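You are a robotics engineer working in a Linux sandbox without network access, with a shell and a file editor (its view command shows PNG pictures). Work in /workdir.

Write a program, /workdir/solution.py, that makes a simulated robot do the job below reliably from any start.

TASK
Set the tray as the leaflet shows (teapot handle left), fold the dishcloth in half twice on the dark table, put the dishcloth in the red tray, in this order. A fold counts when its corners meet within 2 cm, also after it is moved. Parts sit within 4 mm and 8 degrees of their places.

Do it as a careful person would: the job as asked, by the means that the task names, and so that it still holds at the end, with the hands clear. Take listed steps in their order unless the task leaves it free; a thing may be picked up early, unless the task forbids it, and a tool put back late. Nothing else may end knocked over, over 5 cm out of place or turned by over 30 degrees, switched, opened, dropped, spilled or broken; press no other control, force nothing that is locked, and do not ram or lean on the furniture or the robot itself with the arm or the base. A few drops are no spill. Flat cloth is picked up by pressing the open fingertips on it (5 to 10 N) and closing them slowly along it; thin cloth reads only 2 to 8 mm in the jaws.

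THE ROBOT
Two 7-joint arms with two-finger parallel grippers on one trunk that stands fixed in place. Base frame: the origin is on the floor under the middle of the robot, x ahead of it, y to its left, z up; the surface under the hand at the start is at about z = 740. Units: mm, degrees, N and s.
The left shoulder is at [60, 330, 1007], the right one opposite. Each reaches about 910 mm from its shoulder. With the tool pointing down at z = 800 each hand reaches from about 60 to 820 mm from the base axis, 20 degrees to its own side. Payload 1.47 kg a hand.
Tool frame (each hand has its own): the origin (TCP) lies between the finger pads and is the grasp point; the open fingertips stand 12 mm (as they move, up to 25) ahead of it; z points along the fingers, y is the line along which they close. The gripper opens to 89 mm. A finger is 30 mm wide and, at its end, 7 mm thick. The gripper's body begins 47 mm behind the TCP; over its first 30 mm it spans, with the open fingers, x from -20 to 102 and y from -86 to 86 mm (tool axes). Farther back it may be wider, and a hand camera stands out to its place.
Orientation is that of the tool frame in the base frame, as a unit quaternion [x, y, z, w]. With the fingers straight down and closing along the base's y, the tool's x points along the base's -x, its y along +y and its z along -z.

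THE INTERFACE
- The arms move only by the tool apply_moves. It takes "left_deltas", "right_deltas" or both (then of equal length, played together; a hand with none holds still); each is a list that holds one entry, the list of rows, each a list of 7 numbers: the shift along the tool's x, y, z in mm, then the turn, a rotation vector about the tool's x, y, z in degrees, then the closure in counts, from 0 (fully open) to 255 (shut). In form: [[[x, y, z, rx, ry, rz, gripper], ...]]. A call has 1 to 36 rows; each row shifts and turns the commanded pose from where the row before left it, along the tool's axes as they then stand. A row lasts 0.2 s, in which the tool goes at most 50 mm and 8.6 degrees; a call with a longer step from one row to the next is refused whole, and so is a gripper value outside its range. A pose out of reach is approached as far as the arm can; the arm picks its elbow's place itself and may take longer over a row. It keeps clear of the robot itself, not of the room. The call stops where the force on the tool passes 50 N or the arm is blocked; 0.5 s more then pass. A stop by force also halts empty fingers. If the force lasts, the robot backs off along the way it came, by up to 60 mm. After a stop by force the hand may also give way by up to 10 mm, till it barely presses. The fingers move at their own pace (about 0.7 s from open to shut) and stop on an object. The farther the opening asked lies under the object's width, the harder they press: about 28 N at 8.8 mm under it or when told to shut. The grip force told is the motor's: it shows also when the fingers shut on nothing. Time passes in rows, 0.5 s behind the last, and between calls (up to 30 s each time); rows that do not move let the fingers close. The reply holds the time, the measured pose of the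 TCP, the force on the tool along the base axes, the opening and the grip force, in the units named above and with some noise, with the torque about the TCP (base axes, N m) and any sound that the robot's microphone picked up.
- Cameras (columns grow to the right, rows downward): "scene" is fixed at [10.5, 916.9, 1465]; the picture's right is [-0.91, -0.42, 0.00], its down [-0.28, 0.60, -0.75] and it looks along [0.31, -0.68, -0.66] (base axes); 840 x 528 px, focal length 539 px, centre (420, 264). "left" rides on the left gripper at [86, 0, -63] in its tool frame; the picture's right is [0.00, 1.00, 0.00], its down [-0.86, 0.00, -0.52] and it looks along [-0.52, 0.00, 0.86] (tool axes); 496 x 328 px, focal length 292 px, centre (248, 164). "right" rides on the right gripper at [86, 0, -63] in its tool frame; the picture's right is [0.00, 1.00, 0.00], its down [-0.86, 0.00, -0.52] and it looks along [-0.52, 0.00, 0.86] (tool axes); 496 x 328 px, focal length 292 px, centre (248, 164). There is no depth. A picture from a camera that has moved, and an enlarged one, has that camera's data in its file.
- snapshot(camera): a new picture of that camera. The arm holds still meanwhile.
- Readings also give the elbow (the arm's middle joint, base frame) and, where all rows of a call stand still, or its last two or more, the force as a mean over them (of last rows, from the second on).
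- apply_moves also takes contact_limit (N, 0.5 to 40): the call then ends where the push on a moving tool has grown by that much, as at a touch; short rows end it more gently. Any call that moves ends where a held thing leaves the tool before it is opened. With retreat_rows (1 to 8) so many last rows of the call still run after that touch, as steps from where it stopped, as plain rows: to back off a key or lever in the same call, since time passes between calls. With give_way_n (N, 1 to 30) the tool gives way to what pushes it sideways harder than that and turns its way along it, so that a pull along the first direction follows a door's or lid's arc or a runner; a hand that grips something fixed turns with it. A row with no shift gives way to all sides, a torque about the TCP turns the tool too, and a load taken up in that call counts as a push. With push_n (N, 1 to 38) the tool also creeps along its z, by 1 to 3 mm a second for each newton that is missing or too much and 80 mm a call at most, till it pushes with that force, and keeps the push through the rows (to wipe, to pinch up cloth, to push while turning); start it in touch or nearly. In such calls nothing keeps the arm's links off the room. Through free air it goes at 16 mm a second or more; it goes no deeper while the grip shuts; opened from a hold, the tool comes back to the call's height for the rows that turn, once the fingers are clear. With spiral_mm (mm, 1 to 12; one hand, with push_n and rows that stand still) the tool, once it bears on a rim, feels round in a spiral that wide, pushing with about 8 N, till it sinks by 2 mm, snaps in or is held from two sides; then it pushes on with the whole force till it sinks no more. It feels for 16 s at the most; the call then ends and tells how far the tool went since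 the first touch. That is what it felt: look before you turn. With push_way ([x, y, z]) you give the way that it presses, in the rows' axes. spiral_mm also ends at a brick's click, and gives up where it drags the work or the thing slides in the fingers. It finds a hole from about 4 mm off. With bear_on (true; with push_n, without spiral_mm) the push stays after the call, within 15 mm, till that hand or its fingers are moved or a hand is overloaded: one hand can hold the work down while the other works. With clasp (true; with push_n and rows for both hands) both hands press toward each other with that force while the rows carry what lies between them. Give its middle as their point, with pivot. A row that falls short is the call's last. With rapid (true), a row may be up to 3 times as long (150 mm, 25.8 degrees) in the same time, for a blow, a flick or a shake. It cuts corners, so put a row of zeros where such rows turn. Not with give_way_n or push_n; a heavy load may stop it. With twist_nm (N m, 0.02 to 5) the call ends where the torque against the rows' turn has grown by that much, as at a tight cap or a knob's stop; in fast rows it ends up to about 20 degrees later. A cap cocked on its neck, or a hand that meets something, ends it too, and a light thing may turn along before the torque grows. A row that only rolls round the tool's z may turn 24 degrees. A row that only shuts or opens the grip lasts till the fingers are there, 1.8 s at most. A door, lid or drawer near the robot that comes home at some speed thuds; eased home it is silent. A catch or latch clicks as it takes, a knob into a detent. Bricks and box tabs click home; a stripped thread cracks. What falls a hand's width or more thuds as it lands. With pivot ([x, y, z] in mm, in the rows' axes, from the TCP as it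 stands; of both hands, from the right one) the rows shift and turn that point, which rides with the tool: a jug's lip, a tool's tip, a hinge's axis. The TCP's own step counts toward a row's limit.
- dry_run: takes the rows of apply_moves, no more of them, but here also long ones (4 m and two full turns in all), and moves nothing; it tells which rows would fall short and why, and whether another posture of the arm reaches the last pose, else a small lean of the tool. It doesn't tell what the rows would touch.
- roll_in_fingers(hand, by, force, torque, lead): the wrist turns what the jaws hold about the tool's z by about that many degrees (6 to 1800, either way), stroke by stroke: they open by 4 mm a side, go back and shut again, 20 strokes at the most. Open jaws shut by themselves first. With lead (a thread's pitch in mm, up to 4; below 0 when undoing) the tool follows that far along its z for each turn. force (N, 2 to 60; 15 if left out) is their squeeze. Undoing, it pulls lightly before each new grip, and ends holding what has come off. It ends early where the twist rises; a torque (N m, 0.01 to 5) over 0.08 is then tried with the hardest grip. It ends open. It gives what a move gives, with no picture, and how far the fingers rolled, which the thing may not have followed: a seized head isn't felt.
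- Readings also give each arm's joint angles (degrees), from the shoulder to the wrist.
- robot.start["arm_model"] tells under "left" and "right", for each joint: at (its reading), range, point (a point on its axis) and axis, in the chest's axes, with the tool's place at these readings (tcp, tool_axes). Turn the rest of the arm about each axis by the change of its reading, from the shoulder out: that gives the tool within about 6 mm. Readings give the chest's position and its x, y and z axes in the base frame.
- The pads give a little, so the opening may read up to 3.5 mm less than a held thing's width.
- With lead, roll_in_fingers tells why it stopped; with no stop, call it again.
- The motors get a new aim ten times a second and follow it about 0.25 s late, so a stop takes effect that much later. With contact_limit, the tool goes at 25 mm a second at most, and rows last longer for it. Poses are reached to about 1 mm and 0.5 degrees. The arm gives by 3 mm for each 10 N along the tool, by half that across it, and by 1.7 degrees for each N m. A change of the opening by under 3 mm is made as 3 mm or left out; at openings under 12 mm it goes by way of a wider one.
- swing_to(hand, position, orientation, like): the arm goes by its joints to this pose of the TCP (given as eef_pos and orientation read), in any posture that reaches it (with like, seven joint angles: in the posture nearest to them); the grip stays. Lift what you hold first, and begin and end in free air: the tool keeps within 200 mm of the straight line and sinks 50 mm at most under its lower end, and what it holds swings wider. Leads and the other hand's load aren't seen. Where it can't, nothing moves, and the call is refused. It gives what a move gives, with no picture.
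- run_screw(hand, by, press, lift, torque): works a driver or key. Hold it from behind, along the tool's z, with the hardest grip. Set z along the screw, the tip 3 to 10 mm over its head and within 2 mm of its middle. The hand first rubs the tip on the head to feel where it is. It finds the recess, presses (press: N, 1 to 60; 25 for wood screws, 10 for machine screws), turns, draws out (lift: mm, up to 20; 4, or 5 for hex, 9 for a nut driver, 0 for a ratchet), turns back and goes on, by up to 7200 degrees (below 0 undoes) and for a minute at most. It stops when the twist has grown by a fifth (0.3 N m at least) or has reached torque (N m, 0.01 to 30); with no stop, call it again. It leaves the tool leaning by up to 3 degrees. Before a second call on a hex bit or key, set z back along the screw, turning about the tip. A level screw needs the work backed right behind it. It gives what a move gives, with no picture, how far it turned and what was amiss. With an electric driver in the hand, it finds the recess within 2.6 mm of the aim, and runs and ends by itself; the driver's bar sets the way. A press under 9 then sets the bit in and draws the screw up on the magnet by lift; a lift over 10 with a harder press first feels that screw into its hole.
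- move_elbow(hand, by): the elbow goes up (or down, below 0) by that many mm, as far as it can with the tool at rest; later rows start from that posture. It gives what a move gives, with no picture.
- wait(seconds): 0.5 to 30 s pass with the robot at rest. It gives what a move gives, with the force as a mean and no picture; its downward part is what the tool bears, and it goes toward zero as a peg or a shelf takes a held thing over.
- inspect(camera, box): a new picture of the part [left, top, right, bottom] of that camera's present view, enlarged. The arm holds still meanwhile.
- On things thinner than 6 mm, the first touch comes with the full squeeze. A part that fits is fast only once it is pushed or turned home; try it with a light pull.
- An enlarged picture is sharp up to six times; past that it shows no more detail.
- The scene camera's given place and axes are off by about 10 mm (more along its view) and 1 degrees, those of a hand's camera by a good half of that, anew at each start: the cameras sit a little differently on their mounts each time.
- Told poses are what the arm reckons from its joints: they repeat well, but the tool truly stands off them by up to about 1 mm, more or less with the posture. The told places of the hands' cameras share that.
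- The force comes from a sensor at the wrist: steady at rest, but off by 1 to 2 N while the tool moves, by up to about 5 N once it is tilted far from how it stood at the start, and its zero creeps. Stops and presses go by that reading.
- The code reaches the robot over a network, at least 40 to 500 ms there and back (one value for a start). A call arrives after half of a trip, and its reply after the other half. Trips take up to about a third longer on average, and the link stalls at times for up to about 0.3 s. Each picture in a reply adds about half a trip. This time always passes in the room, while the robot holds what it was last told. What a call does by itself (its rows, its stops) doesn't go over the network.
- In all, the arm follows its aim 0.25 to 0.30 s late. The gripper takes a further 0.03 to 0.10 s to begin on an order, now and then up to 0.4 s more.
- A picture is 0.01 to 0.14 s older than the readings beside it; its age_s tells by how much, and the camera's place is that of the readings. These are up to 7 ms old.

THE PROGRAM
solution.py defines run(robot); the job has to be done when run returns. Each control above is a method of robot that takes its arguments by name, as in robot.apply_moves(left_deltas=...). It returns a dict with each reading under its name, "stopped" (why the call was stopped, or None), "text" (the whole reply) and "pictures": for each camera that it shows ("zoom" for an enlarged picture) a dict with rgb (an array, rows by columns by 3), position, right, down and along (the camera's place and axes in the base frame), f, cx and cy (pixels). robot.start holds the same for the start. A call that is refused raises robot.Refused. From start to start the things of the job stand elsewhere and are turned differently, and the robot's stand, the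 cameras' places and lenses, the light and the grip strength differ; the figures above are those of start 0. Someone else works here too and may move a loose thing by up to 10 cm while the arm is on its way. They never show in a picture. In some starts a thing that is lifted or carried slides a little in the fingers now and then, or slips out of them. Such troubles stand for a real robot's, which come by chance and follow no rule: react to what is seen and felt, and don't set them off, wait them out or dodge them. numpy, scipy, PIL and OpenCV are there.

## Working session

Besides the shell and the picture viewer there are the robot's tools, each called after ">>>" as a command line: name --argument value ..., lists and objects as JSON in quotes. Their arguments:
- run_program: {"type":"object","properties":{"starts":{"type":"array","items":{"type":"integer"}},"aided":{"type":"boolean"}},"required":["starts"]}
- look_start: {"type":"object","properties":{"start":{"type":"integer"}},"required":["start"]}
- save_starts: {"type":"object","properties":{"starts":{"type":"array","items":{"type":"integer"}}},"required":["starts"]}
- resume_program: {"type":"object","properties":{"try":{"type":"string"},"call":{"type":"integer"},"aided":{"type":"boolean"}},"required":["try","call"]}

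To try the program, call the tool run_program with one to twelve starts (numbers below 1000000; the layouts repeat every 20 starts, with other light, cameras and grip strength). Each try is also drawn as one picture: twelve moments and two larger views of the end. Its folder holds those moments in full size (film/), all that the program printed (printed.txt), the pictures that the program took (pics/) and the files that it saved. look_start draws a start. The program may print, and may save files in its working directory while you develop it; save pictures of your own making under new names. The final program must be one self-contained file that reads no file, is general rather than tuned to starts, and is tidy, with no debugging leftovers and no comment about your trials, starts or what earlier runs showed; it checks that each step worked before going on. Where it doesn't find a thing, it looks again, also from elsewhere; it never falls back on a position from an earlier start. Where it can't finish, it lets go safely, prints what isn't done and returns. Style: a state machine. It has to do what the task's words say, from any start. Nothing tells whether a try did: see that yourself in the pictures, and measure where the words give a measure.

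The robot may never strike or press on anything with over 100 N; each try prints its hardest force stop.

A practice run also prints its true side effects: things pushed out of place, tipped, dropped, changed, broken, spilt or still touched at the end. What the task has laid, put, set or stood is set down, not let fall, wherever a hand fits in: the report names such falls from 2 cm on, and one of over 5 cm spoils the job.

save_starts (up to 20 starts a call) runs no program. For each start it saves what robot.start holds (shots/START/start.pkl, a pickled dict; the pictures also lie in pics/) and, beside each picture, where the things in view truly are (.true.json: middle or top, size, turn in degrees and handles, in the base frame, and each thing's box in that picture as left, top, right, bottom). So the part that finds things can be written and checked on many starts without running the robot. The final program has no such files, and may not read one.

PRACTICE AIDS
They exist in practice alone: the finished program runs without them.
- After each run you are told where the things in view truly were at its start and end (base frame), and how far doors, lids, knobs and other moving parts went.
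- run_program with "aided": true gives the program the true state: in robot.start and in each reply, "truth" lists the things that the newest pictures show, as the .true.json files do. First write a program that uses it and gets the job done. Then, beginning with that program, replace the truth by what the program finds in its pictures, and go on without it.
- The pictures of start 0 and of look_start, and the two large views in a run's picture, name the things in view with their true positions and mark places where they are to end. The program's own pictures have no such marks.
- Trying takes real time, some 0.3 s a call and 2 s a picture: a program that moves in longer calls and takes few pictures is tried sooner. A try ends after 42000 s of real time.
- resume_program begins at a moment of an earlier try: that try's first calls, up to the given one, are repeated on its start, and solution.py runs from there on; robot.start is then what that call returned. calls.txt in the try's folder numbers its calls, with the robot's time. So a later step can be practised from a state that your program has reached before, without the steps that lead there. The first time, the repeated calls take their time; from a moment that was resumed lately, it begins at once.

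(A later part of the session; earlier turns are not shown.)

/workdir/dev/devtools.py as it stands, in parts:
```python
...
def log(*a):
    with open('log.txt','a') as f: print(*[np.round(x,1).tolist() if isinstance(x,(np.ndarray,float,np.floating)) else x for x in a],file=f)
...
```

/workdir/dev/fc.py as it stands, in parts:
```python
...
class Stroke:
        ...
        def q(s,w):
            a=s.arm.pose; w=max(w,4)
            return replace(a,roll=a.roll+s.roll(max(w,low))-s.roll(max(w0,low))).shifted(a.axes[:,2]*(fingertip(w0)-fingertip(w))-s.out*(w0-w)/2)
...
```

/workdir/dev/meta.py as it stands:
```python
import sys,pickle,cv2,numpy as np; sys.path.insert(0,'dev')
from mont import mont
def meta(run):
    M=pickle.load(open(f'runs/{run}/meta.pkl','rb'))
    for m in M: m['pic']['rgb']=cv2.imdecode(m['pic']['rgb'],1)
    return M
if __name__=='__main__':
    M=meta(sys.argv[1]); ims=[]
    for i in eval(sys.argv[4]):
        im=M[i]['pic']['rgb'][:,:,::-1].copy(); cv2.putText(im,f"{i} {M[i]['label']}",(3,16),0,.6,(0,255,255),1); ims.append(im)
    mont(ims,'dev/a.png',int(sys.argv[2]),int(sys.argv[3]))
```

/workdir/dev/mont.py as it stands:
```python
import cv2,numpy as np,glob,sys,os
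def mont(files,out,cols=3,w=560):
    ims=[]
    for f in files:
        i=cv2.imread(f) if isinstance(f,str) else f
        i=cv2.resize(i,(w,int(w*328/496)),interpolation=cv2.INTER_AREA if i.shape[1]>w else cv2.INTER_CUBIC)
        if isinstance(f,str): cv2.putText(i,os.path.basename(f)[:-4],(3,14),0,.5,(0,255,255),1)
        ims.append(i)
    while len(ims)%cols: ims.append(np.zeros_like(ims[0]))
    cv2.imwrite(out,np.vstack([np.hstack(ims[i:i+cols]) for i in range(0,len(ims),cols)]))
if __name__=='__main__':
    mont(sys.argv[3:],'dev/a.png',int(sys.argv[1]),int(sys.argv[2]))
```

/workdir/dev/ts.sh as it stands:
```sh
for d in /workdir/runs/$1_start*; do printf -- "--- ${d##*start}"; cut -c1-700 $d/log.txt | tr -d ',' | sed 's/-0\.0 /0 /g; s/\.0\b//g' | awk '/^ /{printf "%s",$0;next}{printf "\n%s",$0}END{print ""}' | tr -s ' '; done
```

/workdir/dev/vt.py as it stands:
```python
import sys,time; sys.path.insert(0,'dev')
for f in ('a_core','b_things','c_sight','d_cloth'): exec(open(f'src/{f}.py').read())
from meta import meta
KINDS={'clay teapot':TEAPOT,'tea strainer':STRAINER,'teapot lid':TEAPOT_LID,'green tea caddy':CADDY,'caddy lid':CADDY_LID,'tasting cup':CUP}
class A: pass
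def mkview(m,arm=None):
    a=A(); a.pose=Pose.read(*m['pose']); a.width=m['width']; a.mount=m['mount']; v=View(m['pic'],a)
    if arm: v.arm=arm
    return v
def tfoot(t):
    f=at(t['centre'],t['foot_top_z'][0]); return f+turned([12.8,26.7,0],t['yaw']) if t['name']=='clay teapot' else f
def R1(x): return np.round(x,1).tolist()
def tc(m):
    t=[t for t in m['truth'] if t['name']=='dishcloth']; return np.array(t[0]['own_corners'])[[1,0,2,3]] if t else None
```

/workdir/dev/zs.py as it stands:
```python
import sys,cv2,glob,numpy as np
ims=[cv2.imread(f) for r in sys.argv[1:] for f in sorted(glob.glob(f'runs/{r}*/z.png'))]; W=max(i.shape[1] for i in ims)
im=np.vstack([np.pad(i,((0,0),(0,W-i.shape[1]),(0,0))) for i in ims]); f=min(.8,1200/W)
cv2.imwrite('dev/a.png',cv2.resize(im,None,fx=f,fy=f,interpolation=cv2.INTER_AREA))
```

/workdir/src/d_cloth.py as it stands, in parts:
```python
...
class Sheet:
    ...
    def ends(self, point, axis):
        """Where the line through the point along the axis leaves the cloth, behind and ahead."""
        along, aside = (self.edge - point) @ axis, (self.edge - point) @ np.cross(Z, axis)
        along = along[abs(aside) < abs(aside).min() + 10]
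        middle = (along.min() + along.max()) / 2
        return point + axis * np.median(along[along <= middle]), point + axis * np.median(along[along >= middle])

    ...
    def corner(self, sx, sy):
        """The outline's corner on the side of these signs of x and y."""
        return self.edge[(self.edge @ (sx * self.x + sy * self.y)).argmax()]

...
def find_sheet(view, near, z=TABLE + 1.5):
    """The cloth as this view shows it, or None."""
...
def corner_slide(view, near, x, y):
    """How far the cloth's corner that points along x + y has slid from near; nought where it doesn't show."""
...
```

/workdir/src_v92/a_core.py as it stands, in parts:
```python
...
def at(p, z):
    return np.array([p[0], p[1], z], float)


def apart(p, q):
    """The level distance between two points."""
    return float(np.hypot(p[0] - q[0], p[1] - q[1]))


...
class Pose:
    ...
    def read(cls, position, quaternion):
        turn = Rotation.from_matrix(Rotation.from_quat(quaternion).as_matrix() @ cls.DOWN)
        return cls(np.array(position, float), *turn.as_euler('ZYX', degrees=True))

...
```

>>> run_program --starts '[155,157,161,162,163,164,165,166]' --aided true

```text
start 155: the program ran to its end; ended at 617 s after 299 calls; force stops 0; side effects: none; picture: runs/100_start155/film.png
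truly, at the start (base frame, mm): clay teapot middle [361.0, 380.0, 772.0], turned 1.0 degrees; tea strainer middle [326.0, 255.0, 758.0], turned 90.0 degrees; teapot lid middle [287.0, 166.0, 756.0], turned 92.0 degrees; caddy lid middle [401.0, 169.0, 750.0], turned 104.0 degrees; tasting cup middle [461.0, 614.0, 765.0], turned -47.0 degrees; tasting cup middle [621.0, 515.0, 765.0], turned 72.0 degrees; tasting cup middle [395.0, 517.0, 765.0], turned 165.0 degrees; tasting cup middle [562.0, 624.0, 765.0], turned 100.0 degrees; dishcloth middle [487.0, -35.0, 741.0], its own corners [[323.0, 120.0, 741.0], [302.0, -152.0, 741.0], [644.0, -184.0, 741.0], [664.0, 89.0, 742.0]], 100% lying open; dark table top [580.0, 100.0, 740.0], turned -90.0 degrees; towel basket top [450.0, -300.0, 745.0], turned -90.0 degrees; bamboo tea tray middle [535.0, 325.0, 748.0], turned -90.0 degrees; red tray middle [450.0, -300.0, 755.0], turned -90.0 degrees
truly, at the end (base frame, mm): clay teapot middle [581.0, 372.0, 780.0], turned -179.0 degrees; teapot lid middle [568.0, 345.0, 823.0], turned 133.0 degrees; green tea caddy middle [575.0, 238.0, 783.0], turned 59.0 degrees; caddy lid middle [575.0, 238.0, 814.0], turned 104.0 degrees; tasting cup middle [484.0, 357.0, 773.0], turned 43.0 degrees; tasting cup middle [484.0, 294.0, 773.0], turned -128.0 degrees; tasting cup middle [482.0, 230.0, 773.0], turned 125.0 degrees; tasting cup middle [483.0, 421.0, 773.0], turned 171.0 degrees; dishcloth middle [459.0, -298.0, 749.0], its own corners [[384.0, -235.0, 748.0], [386.0, -210.0, 747.0], [384.0, -220.0, 748.0], [394.0, -240.0, 746.0]], 30% lying open; dark table top [580.0, 100.0, 740.0], turned -90.0 degrees; towel basket top [450.0, -300.0, 745.0], turned -90.0 degrees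; bamboo tea tray middle [535.0, 325.0, 748.0], turned -90.0 degrees; red tray middle [450.0, -300.0, 755.0], turned -90.0 degrees; tea tray leaflet middle [782.0, 252.0, 873.0], turned -87.0 degrees
grip: the strainer is not where it was
Done.

start 157: the program ran to its end; ended at 784 s after 391 calls; force stops 0; side effects: none; picture: runs/100_start157/film.png
truly, at the start (base frame, mm): clay teapot middle [320.0, 373.0, 772.0], turned 178.0 degrees; tea strainer middle [251.0, 240.0, 758.0], turned 31.0 degrees; teapot lid middle [259.0, 61.0, 756.0], turned 88.0 degrees; green tea caddy middle [299.0, 145.0, 775.0], turned 61.0 degrees; caddy lid middle [342.0, 68.0, 750.0], turned 90.0 degrees; tasting cup middle [366.0, 506.0, 765.0], turned -35.0 degrees; tasting cup middle [478.0, 514.0, 765.0], turned -155.0 degrees; tasting cup middle [459.0, 422.0, 765.0], turned -156.0 degrees; tasting cup middle [706.0, 375.0, 765.0], turned 77.0 degrees; dishcloth middle [437.0, -129.0, 741.0], its own corners [[260.0, 13.0, 741.0], [261.0, -261.0, 741.0], [605.0, -265.0, 741.0], [603.0, 9.0, 742.0]], 100% lying open; dark table top [530.0, 0.0, 740.0], turned -90.0 degrees; towel basket top [400.0, -400.0, 745.0], turned -90.0 degrees; tea tray leaflet middle [718.0, 90.0, 873.0], turned -96.0 degrees; bamboo tea tray middle [485.0, 225.0, 748.0], turned -90.0 degrees; red tray middle [400.0, -400.0, 755.0], turned -90.0 degrees
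truly, at the end (base frame, mm): clay teapot middle [532.0, 272.0, 780.0], turned -179.0 degrees; teapot lid middle [520.0, 245.0, 823.0], turned 168.0 degrees; green tea caddy middle [525.0, 136.0, 783.0], turned 61.0 degrees; caddy lid middle [525.0, 136.0, 814.0], turned 101.0 degrees; tasting cup middle [433.0, 193.0, 773.0], turned -155.0 degrees; tasting cup middle [433.0, 257.0, 773.0], turned 135.0 degrees; tasting cup middle [432.0, 130.0, 773.0], turned 165.0 degrees; tasting cup middle [432.0, 321.0, 773.0], turned 77.0 degrees; dishcloth middle [396.0, -402.0, 750.0], its own corners [[308.0, -340.0, 748.0], [313.0, -345.0, 758.0], [313.0, -353.0, 754.0], [316.0, -345.0, 746.0]], 28% lying open; dark table top [530.0, 0.0, 740.0], turned -90.0 degrees; towel basket top [400.0, -400.0, 745.0], turned -90.0 degrees; red tray middle [400.0, -400.0, 755.0], turned -90.0 degrees; bamboo tea tray middle [485.0, 225.0, 748.0], turned -90.0 degrees
grip: the cup is not where it was
take_edge: the fingers did not get both plies of the dishcloth
take_edge: the fingers did not get both plies of the dishcloth
Done.

start 161: the program ran to its end; ended at 499 s after 277 calls; force stops 0; side effects: none; picture: runs/100_start161/film.png
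truly, at the start (base frame, mm): clay teapot middle [367.0, 294.0, 772.0], turned 1.0 degrees; tea strainer middle [361.0, 162.0, 758.0], turned 104.0 degrees; teapot lid middle [327.0, 77.0, 756.0], turned 90.0 degrees; green tea caddy middle [452.0, 164.0, 775.0], turned 94.0 degrees; caddy lid middle [431.0, 60.0, 750.0], turned 97.0 degrees; tasting cup middle [380.0, 542.0, 765.0], turned 46.0 degrees; tasting cup middle [772.0, 397.0, 765.0], turned 54.0 degrees; tasting cup middle [527.0, 416.0, 765.0], turned 47.0 degrees; tasting cup middle [376.0, 451.0, 765.0], turned -14.0 degrees; dishcloth middle [466.0, -130.0, 741.0], its own corners [[286.0, 7.0, 741.0], [295.0, -266.0, 741.0], [638.0, -261.0, 741.0], [629.0, 12.0, 742.0]], 100% lying open; dark table top [630.0, 0.0, 740.0], turned -90.0 degrees; towel basket top [500.0, -400.0, 745.0], turned -90.0 degrees; bamboo tea tray middle [585.0, 225.0, 748.0], turned -90.0 degrees; tea tray leaflet middle [824.0, 121.0, 873.0], turned -94.0 degrees; red tray middle [500.0, -400.0, 755.0], turned -90.0 degrees
truly, at the end (base frame, mm): clay teapot middle [632.0, 271.0, 780.0], turned 179.0 degrees; teapot lid middle [619.0, 244.0, 823.0], turned 121.0 degrees; green tea caddy middle [625.0, 136.0, 783.0], turned 74.0 degrees; caddy lid middle [625.0, 136.0, 814.0], turned 117.0 degrees; tasting cup middle [533.0, 320.0, 773.0], turned 107.0 degrees; tasting cup middle [533.0, 257.0, 773.0], turned 54.0 degrees; tasting cup middle [532.0, 129.0, 773.0], turned 17.0 degrees; tasting cup middle [533.0, 193.0, 773.0], turned -144.0 degrees; dishcloth middle [500.0, -402.0, 749.0], its own corners [[414.0, -334.0, 748.0], [420.0, -335.0, 756.0], [426.0, -344.0, 755.0], [422.0, -341.0, 746.0]], 28% lying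 open; towel basket top [500.0, -400.0, 745.0], turned -90.0 degrees; red tray middle [500.0, -400.0, 755.0], turned -90.0 degrees; bamboo tea tray middle [585.0, 225.0, 748.0], turned -90.0 degrees
Done.

start 162: the program ran to its end; ended at 769 s after 352 calls; force stops 0; side effects: none; picture: runs/100_start162/film.png
truly, at the start (base frame, mm): clay teapot middle [375.0, 211.0, 772.0], turned -2.0 degrees; tea strainer middle [344.0, 62.0, 758.0], turned 84.0 degrees; teapot lid middle [353.0, -33.0, 756.0], turned 116.0 degrees; green tea caddy middle [441.0, 55.0, 775.0], turned 96.0 degrees; caddy lid middle [507.0, -53.0, 750.0], turned 87.0 degrees; tasting cup middle [590.0, 319.0, 765.0], turned 133.0 degrees; tasting cup middle [591.0, 432.0, 765.0], turned -9.0 degrees; tasting cup middle [502.0, 367.0, 765.0], turned 27.0 degrees; tasting cup middle [339.0, 375.0, 765.0], turned -117.0 degrees; dishcloth middle [491.0, -248.0, 741.0], its own corners [[317.0, -104.0, 741.0], [314.0, -377.0, 741.0], [657.0, -386.0, 741.0], [660.0, -112.0, 742.0]], 100% lying open; dark table top [630.0, -100.0, 740.0], turned -90.0 degrees; towel basket top [500.0, -500.0, 745.0], turned -90.0 degrees; bamboo tea tray middle [585.0, 125.0, 748.0], turned -90.0 degrees; red tray middle [500.0, -500.0, 755.0], turned -90.0 degrees; tea tray leaflet middle [826.0, 163.0, 873.0], turned -94.0 degrees
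truly, at the end (base frame, mm): clay teapot middle [632.0, 171.0, 780.0], turned 179.0 degrees; teapot lid middle [618.0, 144.0, 823.0], turned -174.0 degrees; green tea caddy middle [625.0, 36.0, 783.0], turned 86.0 degrees; caddy lid middle [625.0, 36.0, 814.0], turned 138.0 degrees; tasting cup middle [532.0, 29.0, 773.0], turned 102.0 degrees; tasting cup middle [533.0, 158.0, 773.0], turned -69.0 degrees; tasting cup middle [533.0, 93.0, 773.0], turned -83.0 degrees; tasting cup middle [533.0, 221.0, 773.0], turned -37.0 degrees; dishcloth middle [397.0, -84.0, 746.0], its own corners [[307.0, -31.0, 742.0], [293.0, -31.0, 743.0], [373.0, -148.0, 760.0], [318.0, -33.0, 741.0]], 29% lying open; dark table top [630.0, -100.0, 740.0], turned -90.0 degrees; towel basket top [500.0, -500.0, 745.0], turned -90.0 degrees; red tray middle [500.0, -500.0, 755.0], turned -90.0 degrees; red end cap middle [500.0, 685.0, 753.0], turned 90.0 degrees; orange offer flag middle [580.0, 700.0, 773.0], turned -90.0 degrees; red end cap middle [500.0, 740.0, 753.0], turned 90.0 degrees; bamboo tea tray middle [585.0, 125.0, 748.0], turned -90.0 degrees
take_stack: the dishcloth is not where it was
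assess: the dishcloth was not seen whole
assess: the dishcloth was not seen whole
assess: the dishcloth was not seen whole
assess: the dishcloth was not seen whole
assess: the dishcloth was not seen whole
assess: the dishcloth was not seen whole
Not done: the dishcloth is not in the red tray.

start 163: the program ran to its end; ended at 598 s after 300 calls; force stops 0; side effects: none; picture: runs/100_start163/film.png
truly, at the start (base frame, mm): clay teapot middle [342.0, 243.0, 772.0], turned 0.0 degrees; tea strainer middle [280.0, 109.0, 758.0], turned 87.0 degrees; teapot lid middle [292.0, 17.0, 756.0], turned 76.0 degrees; green tea caddy middle [379.0, 102.0, 775.0], turned -90.0 degrees; caddy lid middle [397.0, 20.0, 750.0], turned 89.0 degrees; tasting cup middle [560.0, 429.0, 765.0], turned 93.0 degrees; tasting cup middle [354.0, 486.0, 765.0], turned -78.0 degrees; tasting cup middle [367.0, 405.0, 765.0], turned -51.0 degrees; tasting cup middle [637.0, 383.0, 765.0], turned -152.0 degrees; dishcloth middle [498.0, -189.0, 741.0], its own corners [[325.0, -43.0, 741.0], [320.0, -317.0, 741.0], [663.0, -329.0, 741.0], [668.0, -55.0, 742.0]], 100% lying open; dark table top [580.0, -50.0, 740.0], turned -90.0 degrees; towel basket top [450.0, -450.0, 745.0], turned -90.0 degrees; bamboo tea tray middle [535.0, 175.0, 748.0], turned -90.0 degrees
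truly, at the end (base frame, mm): clay teapot middle [582.0, 221.0, 780.0], turned 179.0 degrees; teapot lid middle [569.0, 194.0, 823.0], turned 156.0 degrees; green tea caddy middle [575.0, 86.0, 783.0], turned -89.0 degrees; caddy lid middle [575.0, 86.0, 814.0], turned 73.0 degrees; tasting cup middle [483.0, 207.0, 773.0], turned -147.0 degrees; tasting cup middle [484.0, 270.0, 773.0], turned -19.0 degrees; tasting cup middle [483.0, 143.0, 773.0], turned 149.0 degrees; tasting cup middle [482.0, 79.0, 773.0], turned 28.0 degrees; dishcloth middle [454.0, -449.0, 750.0], its own corners [[378.0, -376.0, 747.0], [378.0, -378.0, 757.0], [369.0, -391.0, 752.0], [388.0, -378.0, 746.0]], 28% lying open; dark table top [580.0, -50.0, 740.0], turned -90.0 degrees; towel basket top [450.0, -450.0, 745.0], turned -90.0 degrees; red tray middle [450.0, -450.0, 755.0], turned -90.0 degrees; bamboo tea tray middle [535.0, 175.0, 748.0], turned -90.0 degrees; red end cap middle [450.0, 735.0, 753.0], turned 90.0 degrees
grip: the cup is not where it was
Done.

start 164: the program ran to its end; ended at 587 s after 301 calls; force stops 0; side effects: none; picture: runs/100_start164/film.png
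truly, at the start (base frame, mm): clay teapot middle [306.0, 281.0, 772.0], turned 1.0 degrees; tea strainer middle [260.0, 161.0, 758.0], turned 88.0 degrees; teapot lid middle [259.0, 69.0, 756.0], turned 83.0 degrees; green tea caddy middle [342.0, 138.0, 775.0], turned 87.0 degrees; caddy lid middle [339.0, 51.0, 750.0], turned 96.0 degrees; tasting cup middle [383.0, 508.0, 765.0], turned -138.0 degrees; tasting cup middle [430.0, 421.0, 765.0], turned 107.0 degrees; tasting cup middle [284.0, 416.0, 765.0], turned 106.0 degrees; tasting cup middle [511.0, 487.0, 765.0], turned 70.0 degrees; dishcloth middle [372.0, -137.0, 741.0], its own corners [[195.0, 4.0, 741.0], [198.0, -269.0, 741.0], [541.0, -270.0, 741.0], [537.0, 3.0, 742.0]], 100% lying open; dark table top [530.0, 0.0, 740.0], turned -90.0 degrees; towel basket top [400.0, -400.0, 745.0], turned -90.0 degrees; bamboo tea tray middle [485.0, 225.0, 748.0], turned -90.0 degrees; tea tray leaflet middle [685.0, 293.0, 873.0], turned -90.0 degrees; red tray middle [400.0, -400.0, 755.0], turned -90.0 degrees
truly, at the end (base frame, mm): clay teapot middle [532.0, 271.0, 780.0], turned 179.0 degrees; tea strainer middle [519.0, 245.0, 796.0], turned 49.0 degrees; teapot lid middle [519.0, 245.0, 823.0], turned 172.0 degrees; green tea caddy middle [525.0, 137.0, 783.0], turned -20.0 degrees; caddy lid middle [525.0, 137.0, 814.0], turned 136.0 degrees; tasting cup middle [433.0, 321.0, 773.0], turned -78.0 degrees; tasting cup middle [433.0, 128.0, 773.0], turned 67.0 degrees; tasting cup middle [433.0, 193.0, 773.0], turned -14.0 degrees; tasting cup middle [433.0, 257.0, 773.0], turned 60.0 degrees; dishcloth middle [406.0, -401.0, 749.0], its own corners [[330.0, -326.0, 748.0], [328.0, -332.0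, 754.0], [330.0, -344.0, 752.0], [335.0, -332.0, 746.0]], 27% lying open; dark table top [530.0, 0.0, 740.0], turned -90.0 degrees; towel basket top [400.0, -400.0, 745.0], turned -90.0 degrees; red tray middle [400.0, -400.0, 755.0], turned -90.0 degrees; bamboo tea tray middle [485.0, 225.0, 748.0], turned -90.0 degrees; tea tray leaflet middle [685.0, 293.0, 873.0], turned -90.0 degrees
grip: the caddy is not where it was
Done.

start 165: the program ran to its end; ended at 690 s after 365 calls; force stops 0; side effects: none; picture: runs/100_start165/film.png
truly, at the start (base frame, mm): clay teapot middle [386.0, 216.0, 772.0], turned -7.0 degrees; tea strainer middle [338.0, 55.0, 758.0], turned 78.0 degrees; teapot lid middle [352.0, -30.0, 756.0], turned 93.0 degrees; green tea caddy middle [577.0, -61.0, 775.0], turned 97.0 degrees; caddy lid middle [438.0, 27.0, 750.0], turned 71.0 degrees; tasting cup middle [504.0, 313.0, 765.0], turned 44.0 degrees; tasting cup middle [345.0, 348.0, 765.0], turned 137.0 degrees; tasting cup middle [607.0, 304.0, 765.0], turned -170.0 degrees; tasting cup middle [635.0, 379.0, 765.0], turned -80.0 degrees; dishcloth middle [478.0, -239.0, 741.0], its own corners [[303.0, -96.0, 741.0], [302.0, -369.0, 741.0], [645.0, -376.0, 741.0], [646.0, -103.0, 742.0]], 100% lying open; dark table top [630.0, -100.0, 740.0], turned -90.0 degrees; towel basket top [500.0, -500.0, 745.0], turned -90.0 degrees; bamboo tea tray middle [585.0, 125.0, 748.0], turned -90.0 degrees; red tray middle [500.0, -500.0, 755.0], turned -90.0 degrees
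truly, at the end (base frame, mm): clay teapot middle [631.0, 172.0, 780.0], turned 180.0 degrees; teapot lid middle [620.0, 145.0, 823.0], turned 118.0 degrees; green tea caddy middle [626.0, 38.0, 783.0], turned 98.0 degrees; caddy lid middle [626.0, 37.0, 814.0], turned 71.0 degrees; tasting cup middle [533.0, 221.0, 773.0], turned -133.0 degrees; dishcloth middle [490.0, -500.0, 749.0], its own corners [[399.0, -442.0, 748.0], [397.0, -444.0, 753.0], [404.0, -457.0, 754.0], [412.0, -445.0, 746.0]], 28% lying open; red tray middle [500.0, -500.0, 755.0], turned -90.0 degrees; bamboo tea tray middle [585.0, 125.0, 748.0], turned -90.0 degrees
grip: the teapot is not where it was
grip: the strainer is not where it was
grip: the cup is not where it was
Done.

start 166: the program ran to its end; ended at 622 s after 308 calls; force stops 0; side effects: none; picture: runs/100_start166/film.png
truly, at the start (base frame, mm): clay teapot middle [292.0, 293.0, 772.0], turned 0.0 degrees; tea strainer middle [292.0, 444.0, 758.0], turned -4.0 degrees; teapot lid middle [262.0, 75.0, 756.0], turned -103.0 degrees; green tea caddy middle [349.0, 153.0, 775.0], turned 77.0 degrees; caddy lid middle [274.0, 165.0, 750.0], turned 89.0 degrees; tasting cup middle [631.0, 499.0, 765.0], turned -167.0 degrees; tasting cup middle [471.0, 522.0, 765.0], turned 70.0 degrees; tasting cup middle [381.0, 528.0, 765.0], turned -154.0 degrees; tasting cup middle [420.0, 424.0, 765.0], turned 22.0 degrees; dishcloth middle [378.0, -126.0, 741.0], its own corners [[189.0, -3.0, 741.0], [217.0, -274.0, 741.0], [559.0, -244.0, 741.0], [530.0, 28.0, 742.0]], 100% lying open; dark table top [530.0, 0.0, 740.0], turned -90.0 degrees; towel basket top [400.0, -400.0, 745.0], turned -90.0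 degrees; red end cap middle [400.0, 785.0, 753.0], turned 90.0 degrees; red end cap middle [400.0, 840.0, 753.0], turned 90.0 degrees; orange offer flag middle [480.0, 800.0, 773.0], turned -90.0 degrees; spacer tube middle [430.0, 910.0, 766.0], turned 90.0 degrees
truly, at the end (base frame, mm): clay teapot middle [531.0, 271.0, 780.0], turned 179.0 degrees; tea strainer middle [518.0, 245.0, 796.0], turned -45.0 degrees; teapot lid middle [519.0, 245.0, 823.0], turned -14.0 degrees; green tea caddy middle [525.0, 137.0, 783.0], turned 66.0 degrees; caddy lid middle [525.0, 137.0, 814.0], turned 107.0 degrees; tasting cup middle [432.0, 321.0, 773.0], turned 174.0 degrees; tasting cup middle [433.0, 193.0, 773.0], turned -50.0 degrees; tasting cup middle [433.0, 257.0, 773.0], turned -54.0 degrees; tasting cup middle [434.0, 128.0, 773.0], turned -55.0 degrees; dishcloth middle [402.0, -405.0, 749.0], its own corners [[319.0, -335.0, 748.0], [317.0, -341.0, 752.0], [318.0, -349.0, 756.0], [326.0, -340.0, 746.0]], 28% lying open; dark table top [530.0, 0.0, 740.0], turned -90.0 degrees; towel basket top [400.0, -400.0, 745.0], turned -90.0 degrees; red tray middle [400.0, -400.0, 755.0], turned -90.0 degrees; bamboo tea tray middle [485.0, 225.0, 748.0], turned -90.0 degrees; tea tray leaflet middle [701.0, 210.0, 873.0], turned -87.0 degrees
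grip: the cup is not where it was
Done.
```

```bash
cd /workdir; sh dev/ts.sh 100
```

```text
--- 155
TROUBLE grip the strainer is not where it was 92 pic 16 74.2 88.9 [30.4 -88 0 0]
TEA 386
e1 [-5 1 -12 3] [175 280] w 3.6 4 l1/-2 r-6 l? r-1 cr [-2 16] down(3 -5) 2 -49 21|9 -51 14|12 -2 -2 sw1(-2 0) -2 5 17|10 -11 4|11 -2 -2
SP(-1 -1) -1 19 3|3 6 2|12 -2 -2 max 25 24
STACK(-3 -1) -1 19 7|5 10 5|12 -2 -1 max 25 24 sz 172 152 st -7 4 w 43.6 2.5
_TRAY 2 25 -1|0 15 0|10 -5 -2 max 31 31 sz 177 152 st 4 7 
--- 157
TROUBLE grip the cup is not where it was 247 pic 46 64.5 88.7 [-53.9 51.5 0 0]
TEA 397
e1 [-4 7 -12 9] [181 288]
TROUBLE take_edge the fingers did not get both plies of the dishcloth 542 pic 88 52.4 52.4 [181.1 287.6]
e1 [4 1 -12 8] [181 279]
TROUBLE take_edge the fingers did not get both plies of the dishcloth 608 pic 94 53.3 53.3 [181.2 279]
e1 [8 2 -12 7] [181 275] w 12.4 6.8 l7/6 r5 l? r-4 cr [-6 -2] down(6 7) 9 -54 20|5 -60 10|12 -7 -2 sw1(1 0) 14 -8 13|6 -13 10|11 -7 -2
SP(-1 0) 9 1 13|5 -13 12|12 -7 -1 max 18 14
STACK(0 0) 7 1 11|4 -11 7|9 -8 -2 max 15 12 sz 179 148 st 2 13 w 43.7 3.7
_TRAY 5 -5 10|5 -13 6|8 -5 -2 max 15 13 sz 176 145 st -4 10 
--- 161
TEA 300
e1 [-10 6 -8 7] [175 287] w 7.6 4 l4/-6 r-9 l? r? cr [0 -2] down(6 -7) -3 -52 20|9 -52 12|8 -6 -1 sw1(0 0) 7 2 12|16 -10 10|8 -6 -2
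SP(-7 -3) 7 2 11|14 -13 14|9 -5 -2 max 23 19
STACK(-1 -2) 8 5 8|14 -8 5|9 -5 -2 max 16 16 sz 175 143 st -2 16 w 44.4 4.3
_TRAY 6 -1 8|12 -10 7|8 -7 -2 max 17 15 sz 172 141 st -7 8 
--- 162
TEA 357
e1 [-2 3 -11 3] [178 283] w 10.7 3.7 l-4/4 r12 l? r-4 cr [2 2] down(-8 1) 11 -55 31|64 -135 9|11 -2 -2 sw1(-1 0) 18 -26 29|73 -130 13|11 -2 -3
SP(-6 -7) -16 -2 4|75 -121 16|11 -2 -1 max 150 149
STACK(0 0) -14 0 1|66 -117 18|11 -2 -1 max 142 141 sz 189 147 st -6 -4 
TROUBLE take_stack the dishcloth is not where it was 538 pic 75 44 33.7 [189.2 147]
TROUBLE assess the dishcloth was not seen whole 573 pic 81 88.4 88.8 [192.2 149.6]
TROUBLE assess the dishcloth was not seen whole 610 pic 87 88.4 88.8 [192.1 149.6]
TROUBLE assess the dishcloth was not seen whole 648 pic 93 88.4 88.8 [191.8 150.6]
TROUBLE assess the dishcloth was not seen whole 686 pic 99 88.4 88.8 [191.8 149.9]
TROUBLE assess the dishcloth was not seen whole 723 pic 105 88.4 88.8 [192.1 149.6]
TROUBLE assess the dishcloth was not seen whole 761 pic 111 88.4 88.8 [192.2 149.6]
--- 163
TROUBLE grip the cup is not where it was 266 pic 47 64.8 88.8 [69.9 -8.7 0 0]
TEA 371
e1 [3 -2 -12 1] [178 281] w 5.6 3.2 l-8/-1 r4 l0/0 r-2 cr [4 -4] down(-5 -1) 2 -51 20|5 -50 9|14 1 -2 sw1(4 18) -4 -10 17|4 -28 3|14 -1 -2
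SP(0 0) -4 -4 16|-8 -12 9|14 0 -1 max 26 25
STACK(5 -2) -7 0 12|-11 -9 11|12 2 0 max 27 25 sz 183 148 st 3 8 w 44 3.6
_TRAY 0 -2 10|-9 -15 5|10 -2 -1 max 23 23 sz 181 140 st 8 13 
--- 164
TROUBLE grip the caddy is not where it was 147 pic 26 66.4 88.9 [33.2 -77.8 0 0]
TEA 366
e1 [-5 3 -10 4] [178 287] w 7.9 12.1 l-2/4 r-1 l0/0 r? cr [-2 -3] down(1 3) -4 -50 16|1 -50 10|9 -4 -2 sw1(-1 0) -1 -6 11|2 -16 10|10 -4 -2
SP(0 -1) -2 -7 11|1 -19 15|9 -5 -2 max 24 19
STACK(0 -1) -2 -5 7|2 -16 8|9 -4 -2 max 18 16 sz 177 142 st -1 13 w 44 2.9
_TRAY -2 -6 6|0 -18 4|5 -6 -2 max 18 18 sz 174 142 st 1 15 
--- 165
TROUBLE grip the teapot is not where it was 80 pic 16 84 88.8 [-0.4 1.3 0 0 0]
TROUBLE grip the strainer is not where it was 163 pic 33 74 88.8 [-0.1 -0.2 0 0]
TROUBLE grip the cup is not where it was 343 pic 70 64.8 88.8 [-42.1 -76 0 0]
TEA 474
e1 [-8 2 -11 4] [179 288] w 6.4 13.2 l-4/-3 r-2 l0/0 r-2 cr [2 4] down(-1 3) 0 -55 20|5 -55 15|14 -3 -1 sw1(0 0) -1 -6 15|1 -15 11|14 -3 -1
SP(1 0) -1 -5 14|0 -16 11|14 -3 -1 max 22 19
STACK(1 -1) -3 -1 9|-1 -16 8|14 -3 -1 max 21 19 sz 185 145 st -1 12 w 44 3.2
_TRAY -2 -2 5|5 -15 6|13 -3 -2 max 16 15 sz 178 146 st -6 9 
--- 166
TROUBLE grip the cup is not where it was 219 pic 38 64 88.8 [-86.3 -2.2 0 0]
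TEA 396
e1 [-5 4 -8 5] [178 287] w 6.5 9.2 l-3/6 r6 l0/0 r-1 cr [2 -3] down(-5 4) -1 -51 16|4 -51 11|8 -5 -2 sw1(0 0) -1 -6 13|3 -11 13|8 -5 -2
SP(1 0) -2 -6 12|-2 -16 12|7 -5 -2 max 20 16
STACK(1 0) -6 -5 4|-4 -15 5|7 -6 -2 max 16 15 sz 183 144 st -2 9 w 43.5 3.2
_TRAY -2 -6 4|-1 -14 8|7 -5 -2 max 16 14 sz 174 141 st 2 11 
```

```bash
cd /workdir; cat > dev/lab.py <<'E'
import sys; sys.path.insert(0,'dev')
from meta import *
# lab.py cols width label arm index runs...
ims=[]
for r in sys.argv[6:]:
    M=[(k,m) for k,m in enumerate(meta(r.replace('_','_start'))) if m['label'].startswith(sys.argv[3]) and m['arm'][0] in sys.argv[4]]
    for i in eval('['+sys.argv[5]+']'):
        k,m=M[i]; im=m['pic']['rgb'][:,:,::-1].copy(); cv2.putText(im,f"{r} {k}",(3,18),0,.7,(0,255,255),2); ims.append(im)
mont(ims,'dev/a.png',int(sys.argv[1]),int(sys.argv[2]))
E
python3 dev/lab.py 3 440 turn_over l -1 100_155 100_162 100_163 100_164 100_166 086_146
```

```text
(no output)
```

View /workdir/dev/a.png

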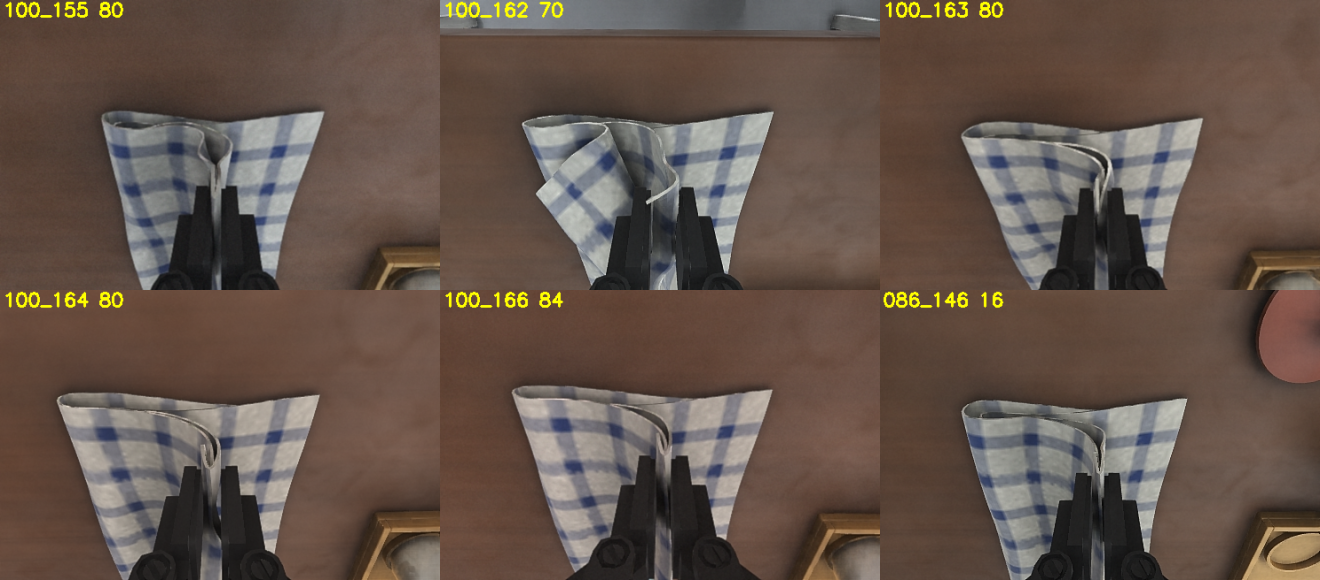

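```bash
cd /workdir; cat > dev/hem.py <<'E'
exec(open('dev/vt.py').read())
import glob,re
for pat in sys.argv[1:]:
  for d in sorted(glob.glob(f'runs/{pat}_start*')):
    L=open(d+'/log.txt').read(); w=re.findall(r'e1 \[(.*?)\].*\n(?: w (\S+) (\S+)|TROUBLE take_edge)',L)
    if not w: continue
    M=meta(d[5:]); I=[k for k,m in enumerate(M) if m['label'].startswith('confirm_un')]
    I=[i for i in I if tc(M[i-1]) is not None and np.linalg.norm(tc(M[i-1])[0]-tc(M[i-1])[2])<50 and np.linalg.norm(tc(M[i-1])[0]-tc(M[i-1])[1])>200]
    for i,ww in zip(I,w):
        c=tc(M[i-1]); s=find_sheet(mkview(M[i-1]),c.mean(0)+X*85,743); near,far=s.ends(s.centre-s.y*105,s.x); p=s.ends(near+s.x*28,s.y)[0]+s.y*48
        g=np.linalg.norm(s.squares[:,None]-s.squares,axis=2); B=np.array([s.x,s.y])
        print(d[5:8],d[-3:],'NR',*((p-c[0])@B.T).round().astype(int),'FR',*((p-c[2])@B.T).round().astype(int),'Lend',round((s.ends(p,s.y)[1]-c[1])@s.y),'pitch %.1f'%np.mean(g[abs(g-30)<4]),'w',*ww[1:])
E
python3 dev/hem.py 062 086 089 100
```

```text
062 138 NR 30 47 FR 28 48 Lend 0 pitch 29.9 w 6.0 5.6
062 140 NR 26 48 FR 27 50 Lend -2 pitch 29.3 w 4.3 3.5
062 141 NR 30 47 FR 25 48 Lend -1 pitch 29.8 w 6.4 12.9
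062 142 NR 8 48 FR 24 37 Lend 11 pitch 30.0 w 4.0 4.8
062 143 NR 27 45 FR 24 47 Lend 1 pitch 30.0 w 5.5 12.9
062 144 NR 29 45 FR 22 47 Lend 1 pitch 30.0 w 7.9 12.5
086 145 NR 32 44 FR 24 49 Lend 11 pitch 29.4 w 11.6 3.6
086 146 NR 31 44 FR 23 46 Lend -1 pitch 29.9 w 5.6 3.9
086 147 NR 29 44 FR 22 47 Lend -1 pitch 30.0 w 8.0 4.0
086 148 NR 27 42 FR 18 45 Lend -2 pitch 30.0 w 6.5 12.8
086 149 NR 30 42 FR 22 47 Lend -2 pitch 29.7 w 6.1 4.3
086 150 NR 29 45 FR 25 47 Lend -2 pitch 29.7 w 8.0 4.8
086 151 NR 31 44 FR 24 46 Lend 0 pitch 30.1 w 5.6 3.6
086 152 NR 29 46 FR 21 48 Lend 0 pitch 29.9 w 7.5 3.7
089 153 NR 32 43 FR 23 48 Lend -4 pitch 29.6 w 6.4 3.6
089 154 NR 31 45 FR 19 50 Lend -3 pitch 29.4 w 6.5 12.8
089 155 NR 30 48 FR 26 49 Lend -2 pitch 29.8 w 7.2 3.2
089 156 NR 29 46 FR 22 48 Lend -2 pitch 29.7 w 7.9 13.0
089 159 NR 30 42 FR 20 48 Lend -2 pitch 29.8 w 5.2 4.4
089 160 NR 28 46 FR 21 49 Lend 0 pitch 29.8 w 6.5 8.3
100 155 NR 30 50 FR 25 51 Lend -3 pitch 29.4 w 3.6 4.0
100 157 NR 29 40 FR 25 47 Lend -1 pitch 30.0 w  
100 157 NR 22 41 FR 26 42 Lend -1 pitch 29.9 w  
100 157 NR 19 37 FR 27 39 Lend -1 pitch 29.8 w 12.4 6.8
100 161 NR 30 43 FR 20 49 Lend -2 pitch 29.7 w 7.6 4.0
100 162 NR 32 44 FR 30 47 Lend -3 pitch 29.7 w 10.7 3.7
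100 163 NR 26 48 FR 29 46 Lend -2 pitch 29.8 w 5.6 3.2
100 164 NR 29 46 FR 24 49 Lend 1 pitch 29.8 w 7.9 12.1
100 165 NR 29 45 FR 21 47 Lend 0 pitch 30.1 w 6.4 13.2
100 166 NR 30 42 FR 25 46 Lend -3 pitch 29.6 w 6.5 9.2
```

```bash
cd /workdir; cat > dev/cr.py <<'E'
exec(open('dev/vt.py').read())
import glob,re
for pat in sys.argv[1:]:
  for d in sorted(glob.glob(f'runs/{pat}_start*')):
    L=open(d+'/log.txt').read(); w=re.findall(r'e1 .*\n w (\S+) (\S+)',L)
    if not w: continue
    M=meta(d[5:]); I=[k for k,m in enumerate(M) if m['label'] in('turn_over','<dictcomp>')]
    c=tc(M[I[0]-2]); s=find_sheet(mkview(M[I[0]-2]),c.mean(0)+X*85,743); out=[]
    for arm,side in (('left',-1),('right',1)):
        p=s.corner(side,1)
        for i in I:
            if M[i]['arm']==arm:
                v=mkview(M[i]); p=p+corner_slide(v,p,side*s.x,s.y); q=corner_slide(v,at(p-s.y*137,748),side*s.x,-s.y); out.append(round(q@s.y) if q.any() else '?')
    m=M[I[-1]+1]; k=find_sheet(mkview(m),tc(m).mean(0)+[85,-70,0],749); a,b=k.ends(k.centre,k.x)
    print(d[5:8],d[-3:],*w[0],'cr',*out,'wid',*[round(apart(*k.ends(p,k.y))) for p in (a+k.x*25,b-k.x*20)],'NR',re.findall(r'STACK\S*(?: \S+\))? (\S+) (\S+)',L)[0][1])
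E
python3 dev/cr.py 062 086 089 100; python3 dev/zs.py 100
```

```text
062 138 6.0 5.6 cr -6 1 -4 9 wid 137 138 NR 0
062 140 4.3 3.5 cr -2 7 18 24 wid 150 146 NR 27
062 141 6.4 12.9 cr -12 6 4 14 wid 136 135 NR 13
062 142 4.0 4.8 cr -1 14 -25 14 wid 155 138 NR 30
062 143 5.5 12.9 cr -11 1 0 2 wid 138 135 NR -6
062 144 7.9 12.5 cr -2 2 -3 -1 wid 139 138 NR -2
086 145 11.6 3.6 cr -13 10 10 13 wid 135 119 NR 32
086 146 5.6 3.9 cr 0 12 6 14 wid 149 139 NR 21
086 147 8.0 4.0 cr -2 1 1 15 wid 145 143 NR 11
086 148 6.5 12.8 cr -6 10 -3 16 wid 145 142 NR 13
086 149 6.1 4.3 cr -4 8 18 26 wid 145 144 NR 16
086 150 8.0 4.8 cr -11 -1 3 14 wid 142 133 NR 8
086 151 5.6 3.6 cr -3 9 12 17 wid 149 146 NR 15
086 152 7.5 3.7 cr -2 11 16 19 wid 147 143 NR 24
089 153 6.4 3.6 cr -7 -2 5 17 wid 138 114 NR -2
089 154 6.5 12.8 cr -18 -2 ? 17 wid 137 133 NR -7
089 155 7.2 3.2 cr -12 4 2 22 wid 149 146 NR 21
089 156 7.9 13.0 cr -13 -2 -5 4 wid 137 136 NR -5
089 159 5.2 4.4 cr -10 -5 5 16 wid 144 142 NR 7
089 160 6.5 8.3 cr -12 1 -5 -1 wid 136 138 NR -4
100 155 3.6 4.0 cr 0 14 20 24 wid 142 148 NR 19
100 157 12.4 6.8 cr -20 -3 -6 3 wid 146 138 NR 1
100 161 7.6 4.0 cr -9 -4 11 10 wid 137 137 NR 5
100 162 10.7 3.7 cr -13 0 10 22 wid 144 122 NR 0
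100 163 5.6 3.2 cr -9 -4 1 16 wid 135 138 NR 0
100 164 7.9 12.1 cr -16 -4 3 13 wid 139 137 NR -5
100 165 6.4 13.2 cr -5 2 -4 14 wid 140 142 NR -1
100 166 6.5 9.2 cr -17 -3 2 15 wid 140 141 NR -5
```

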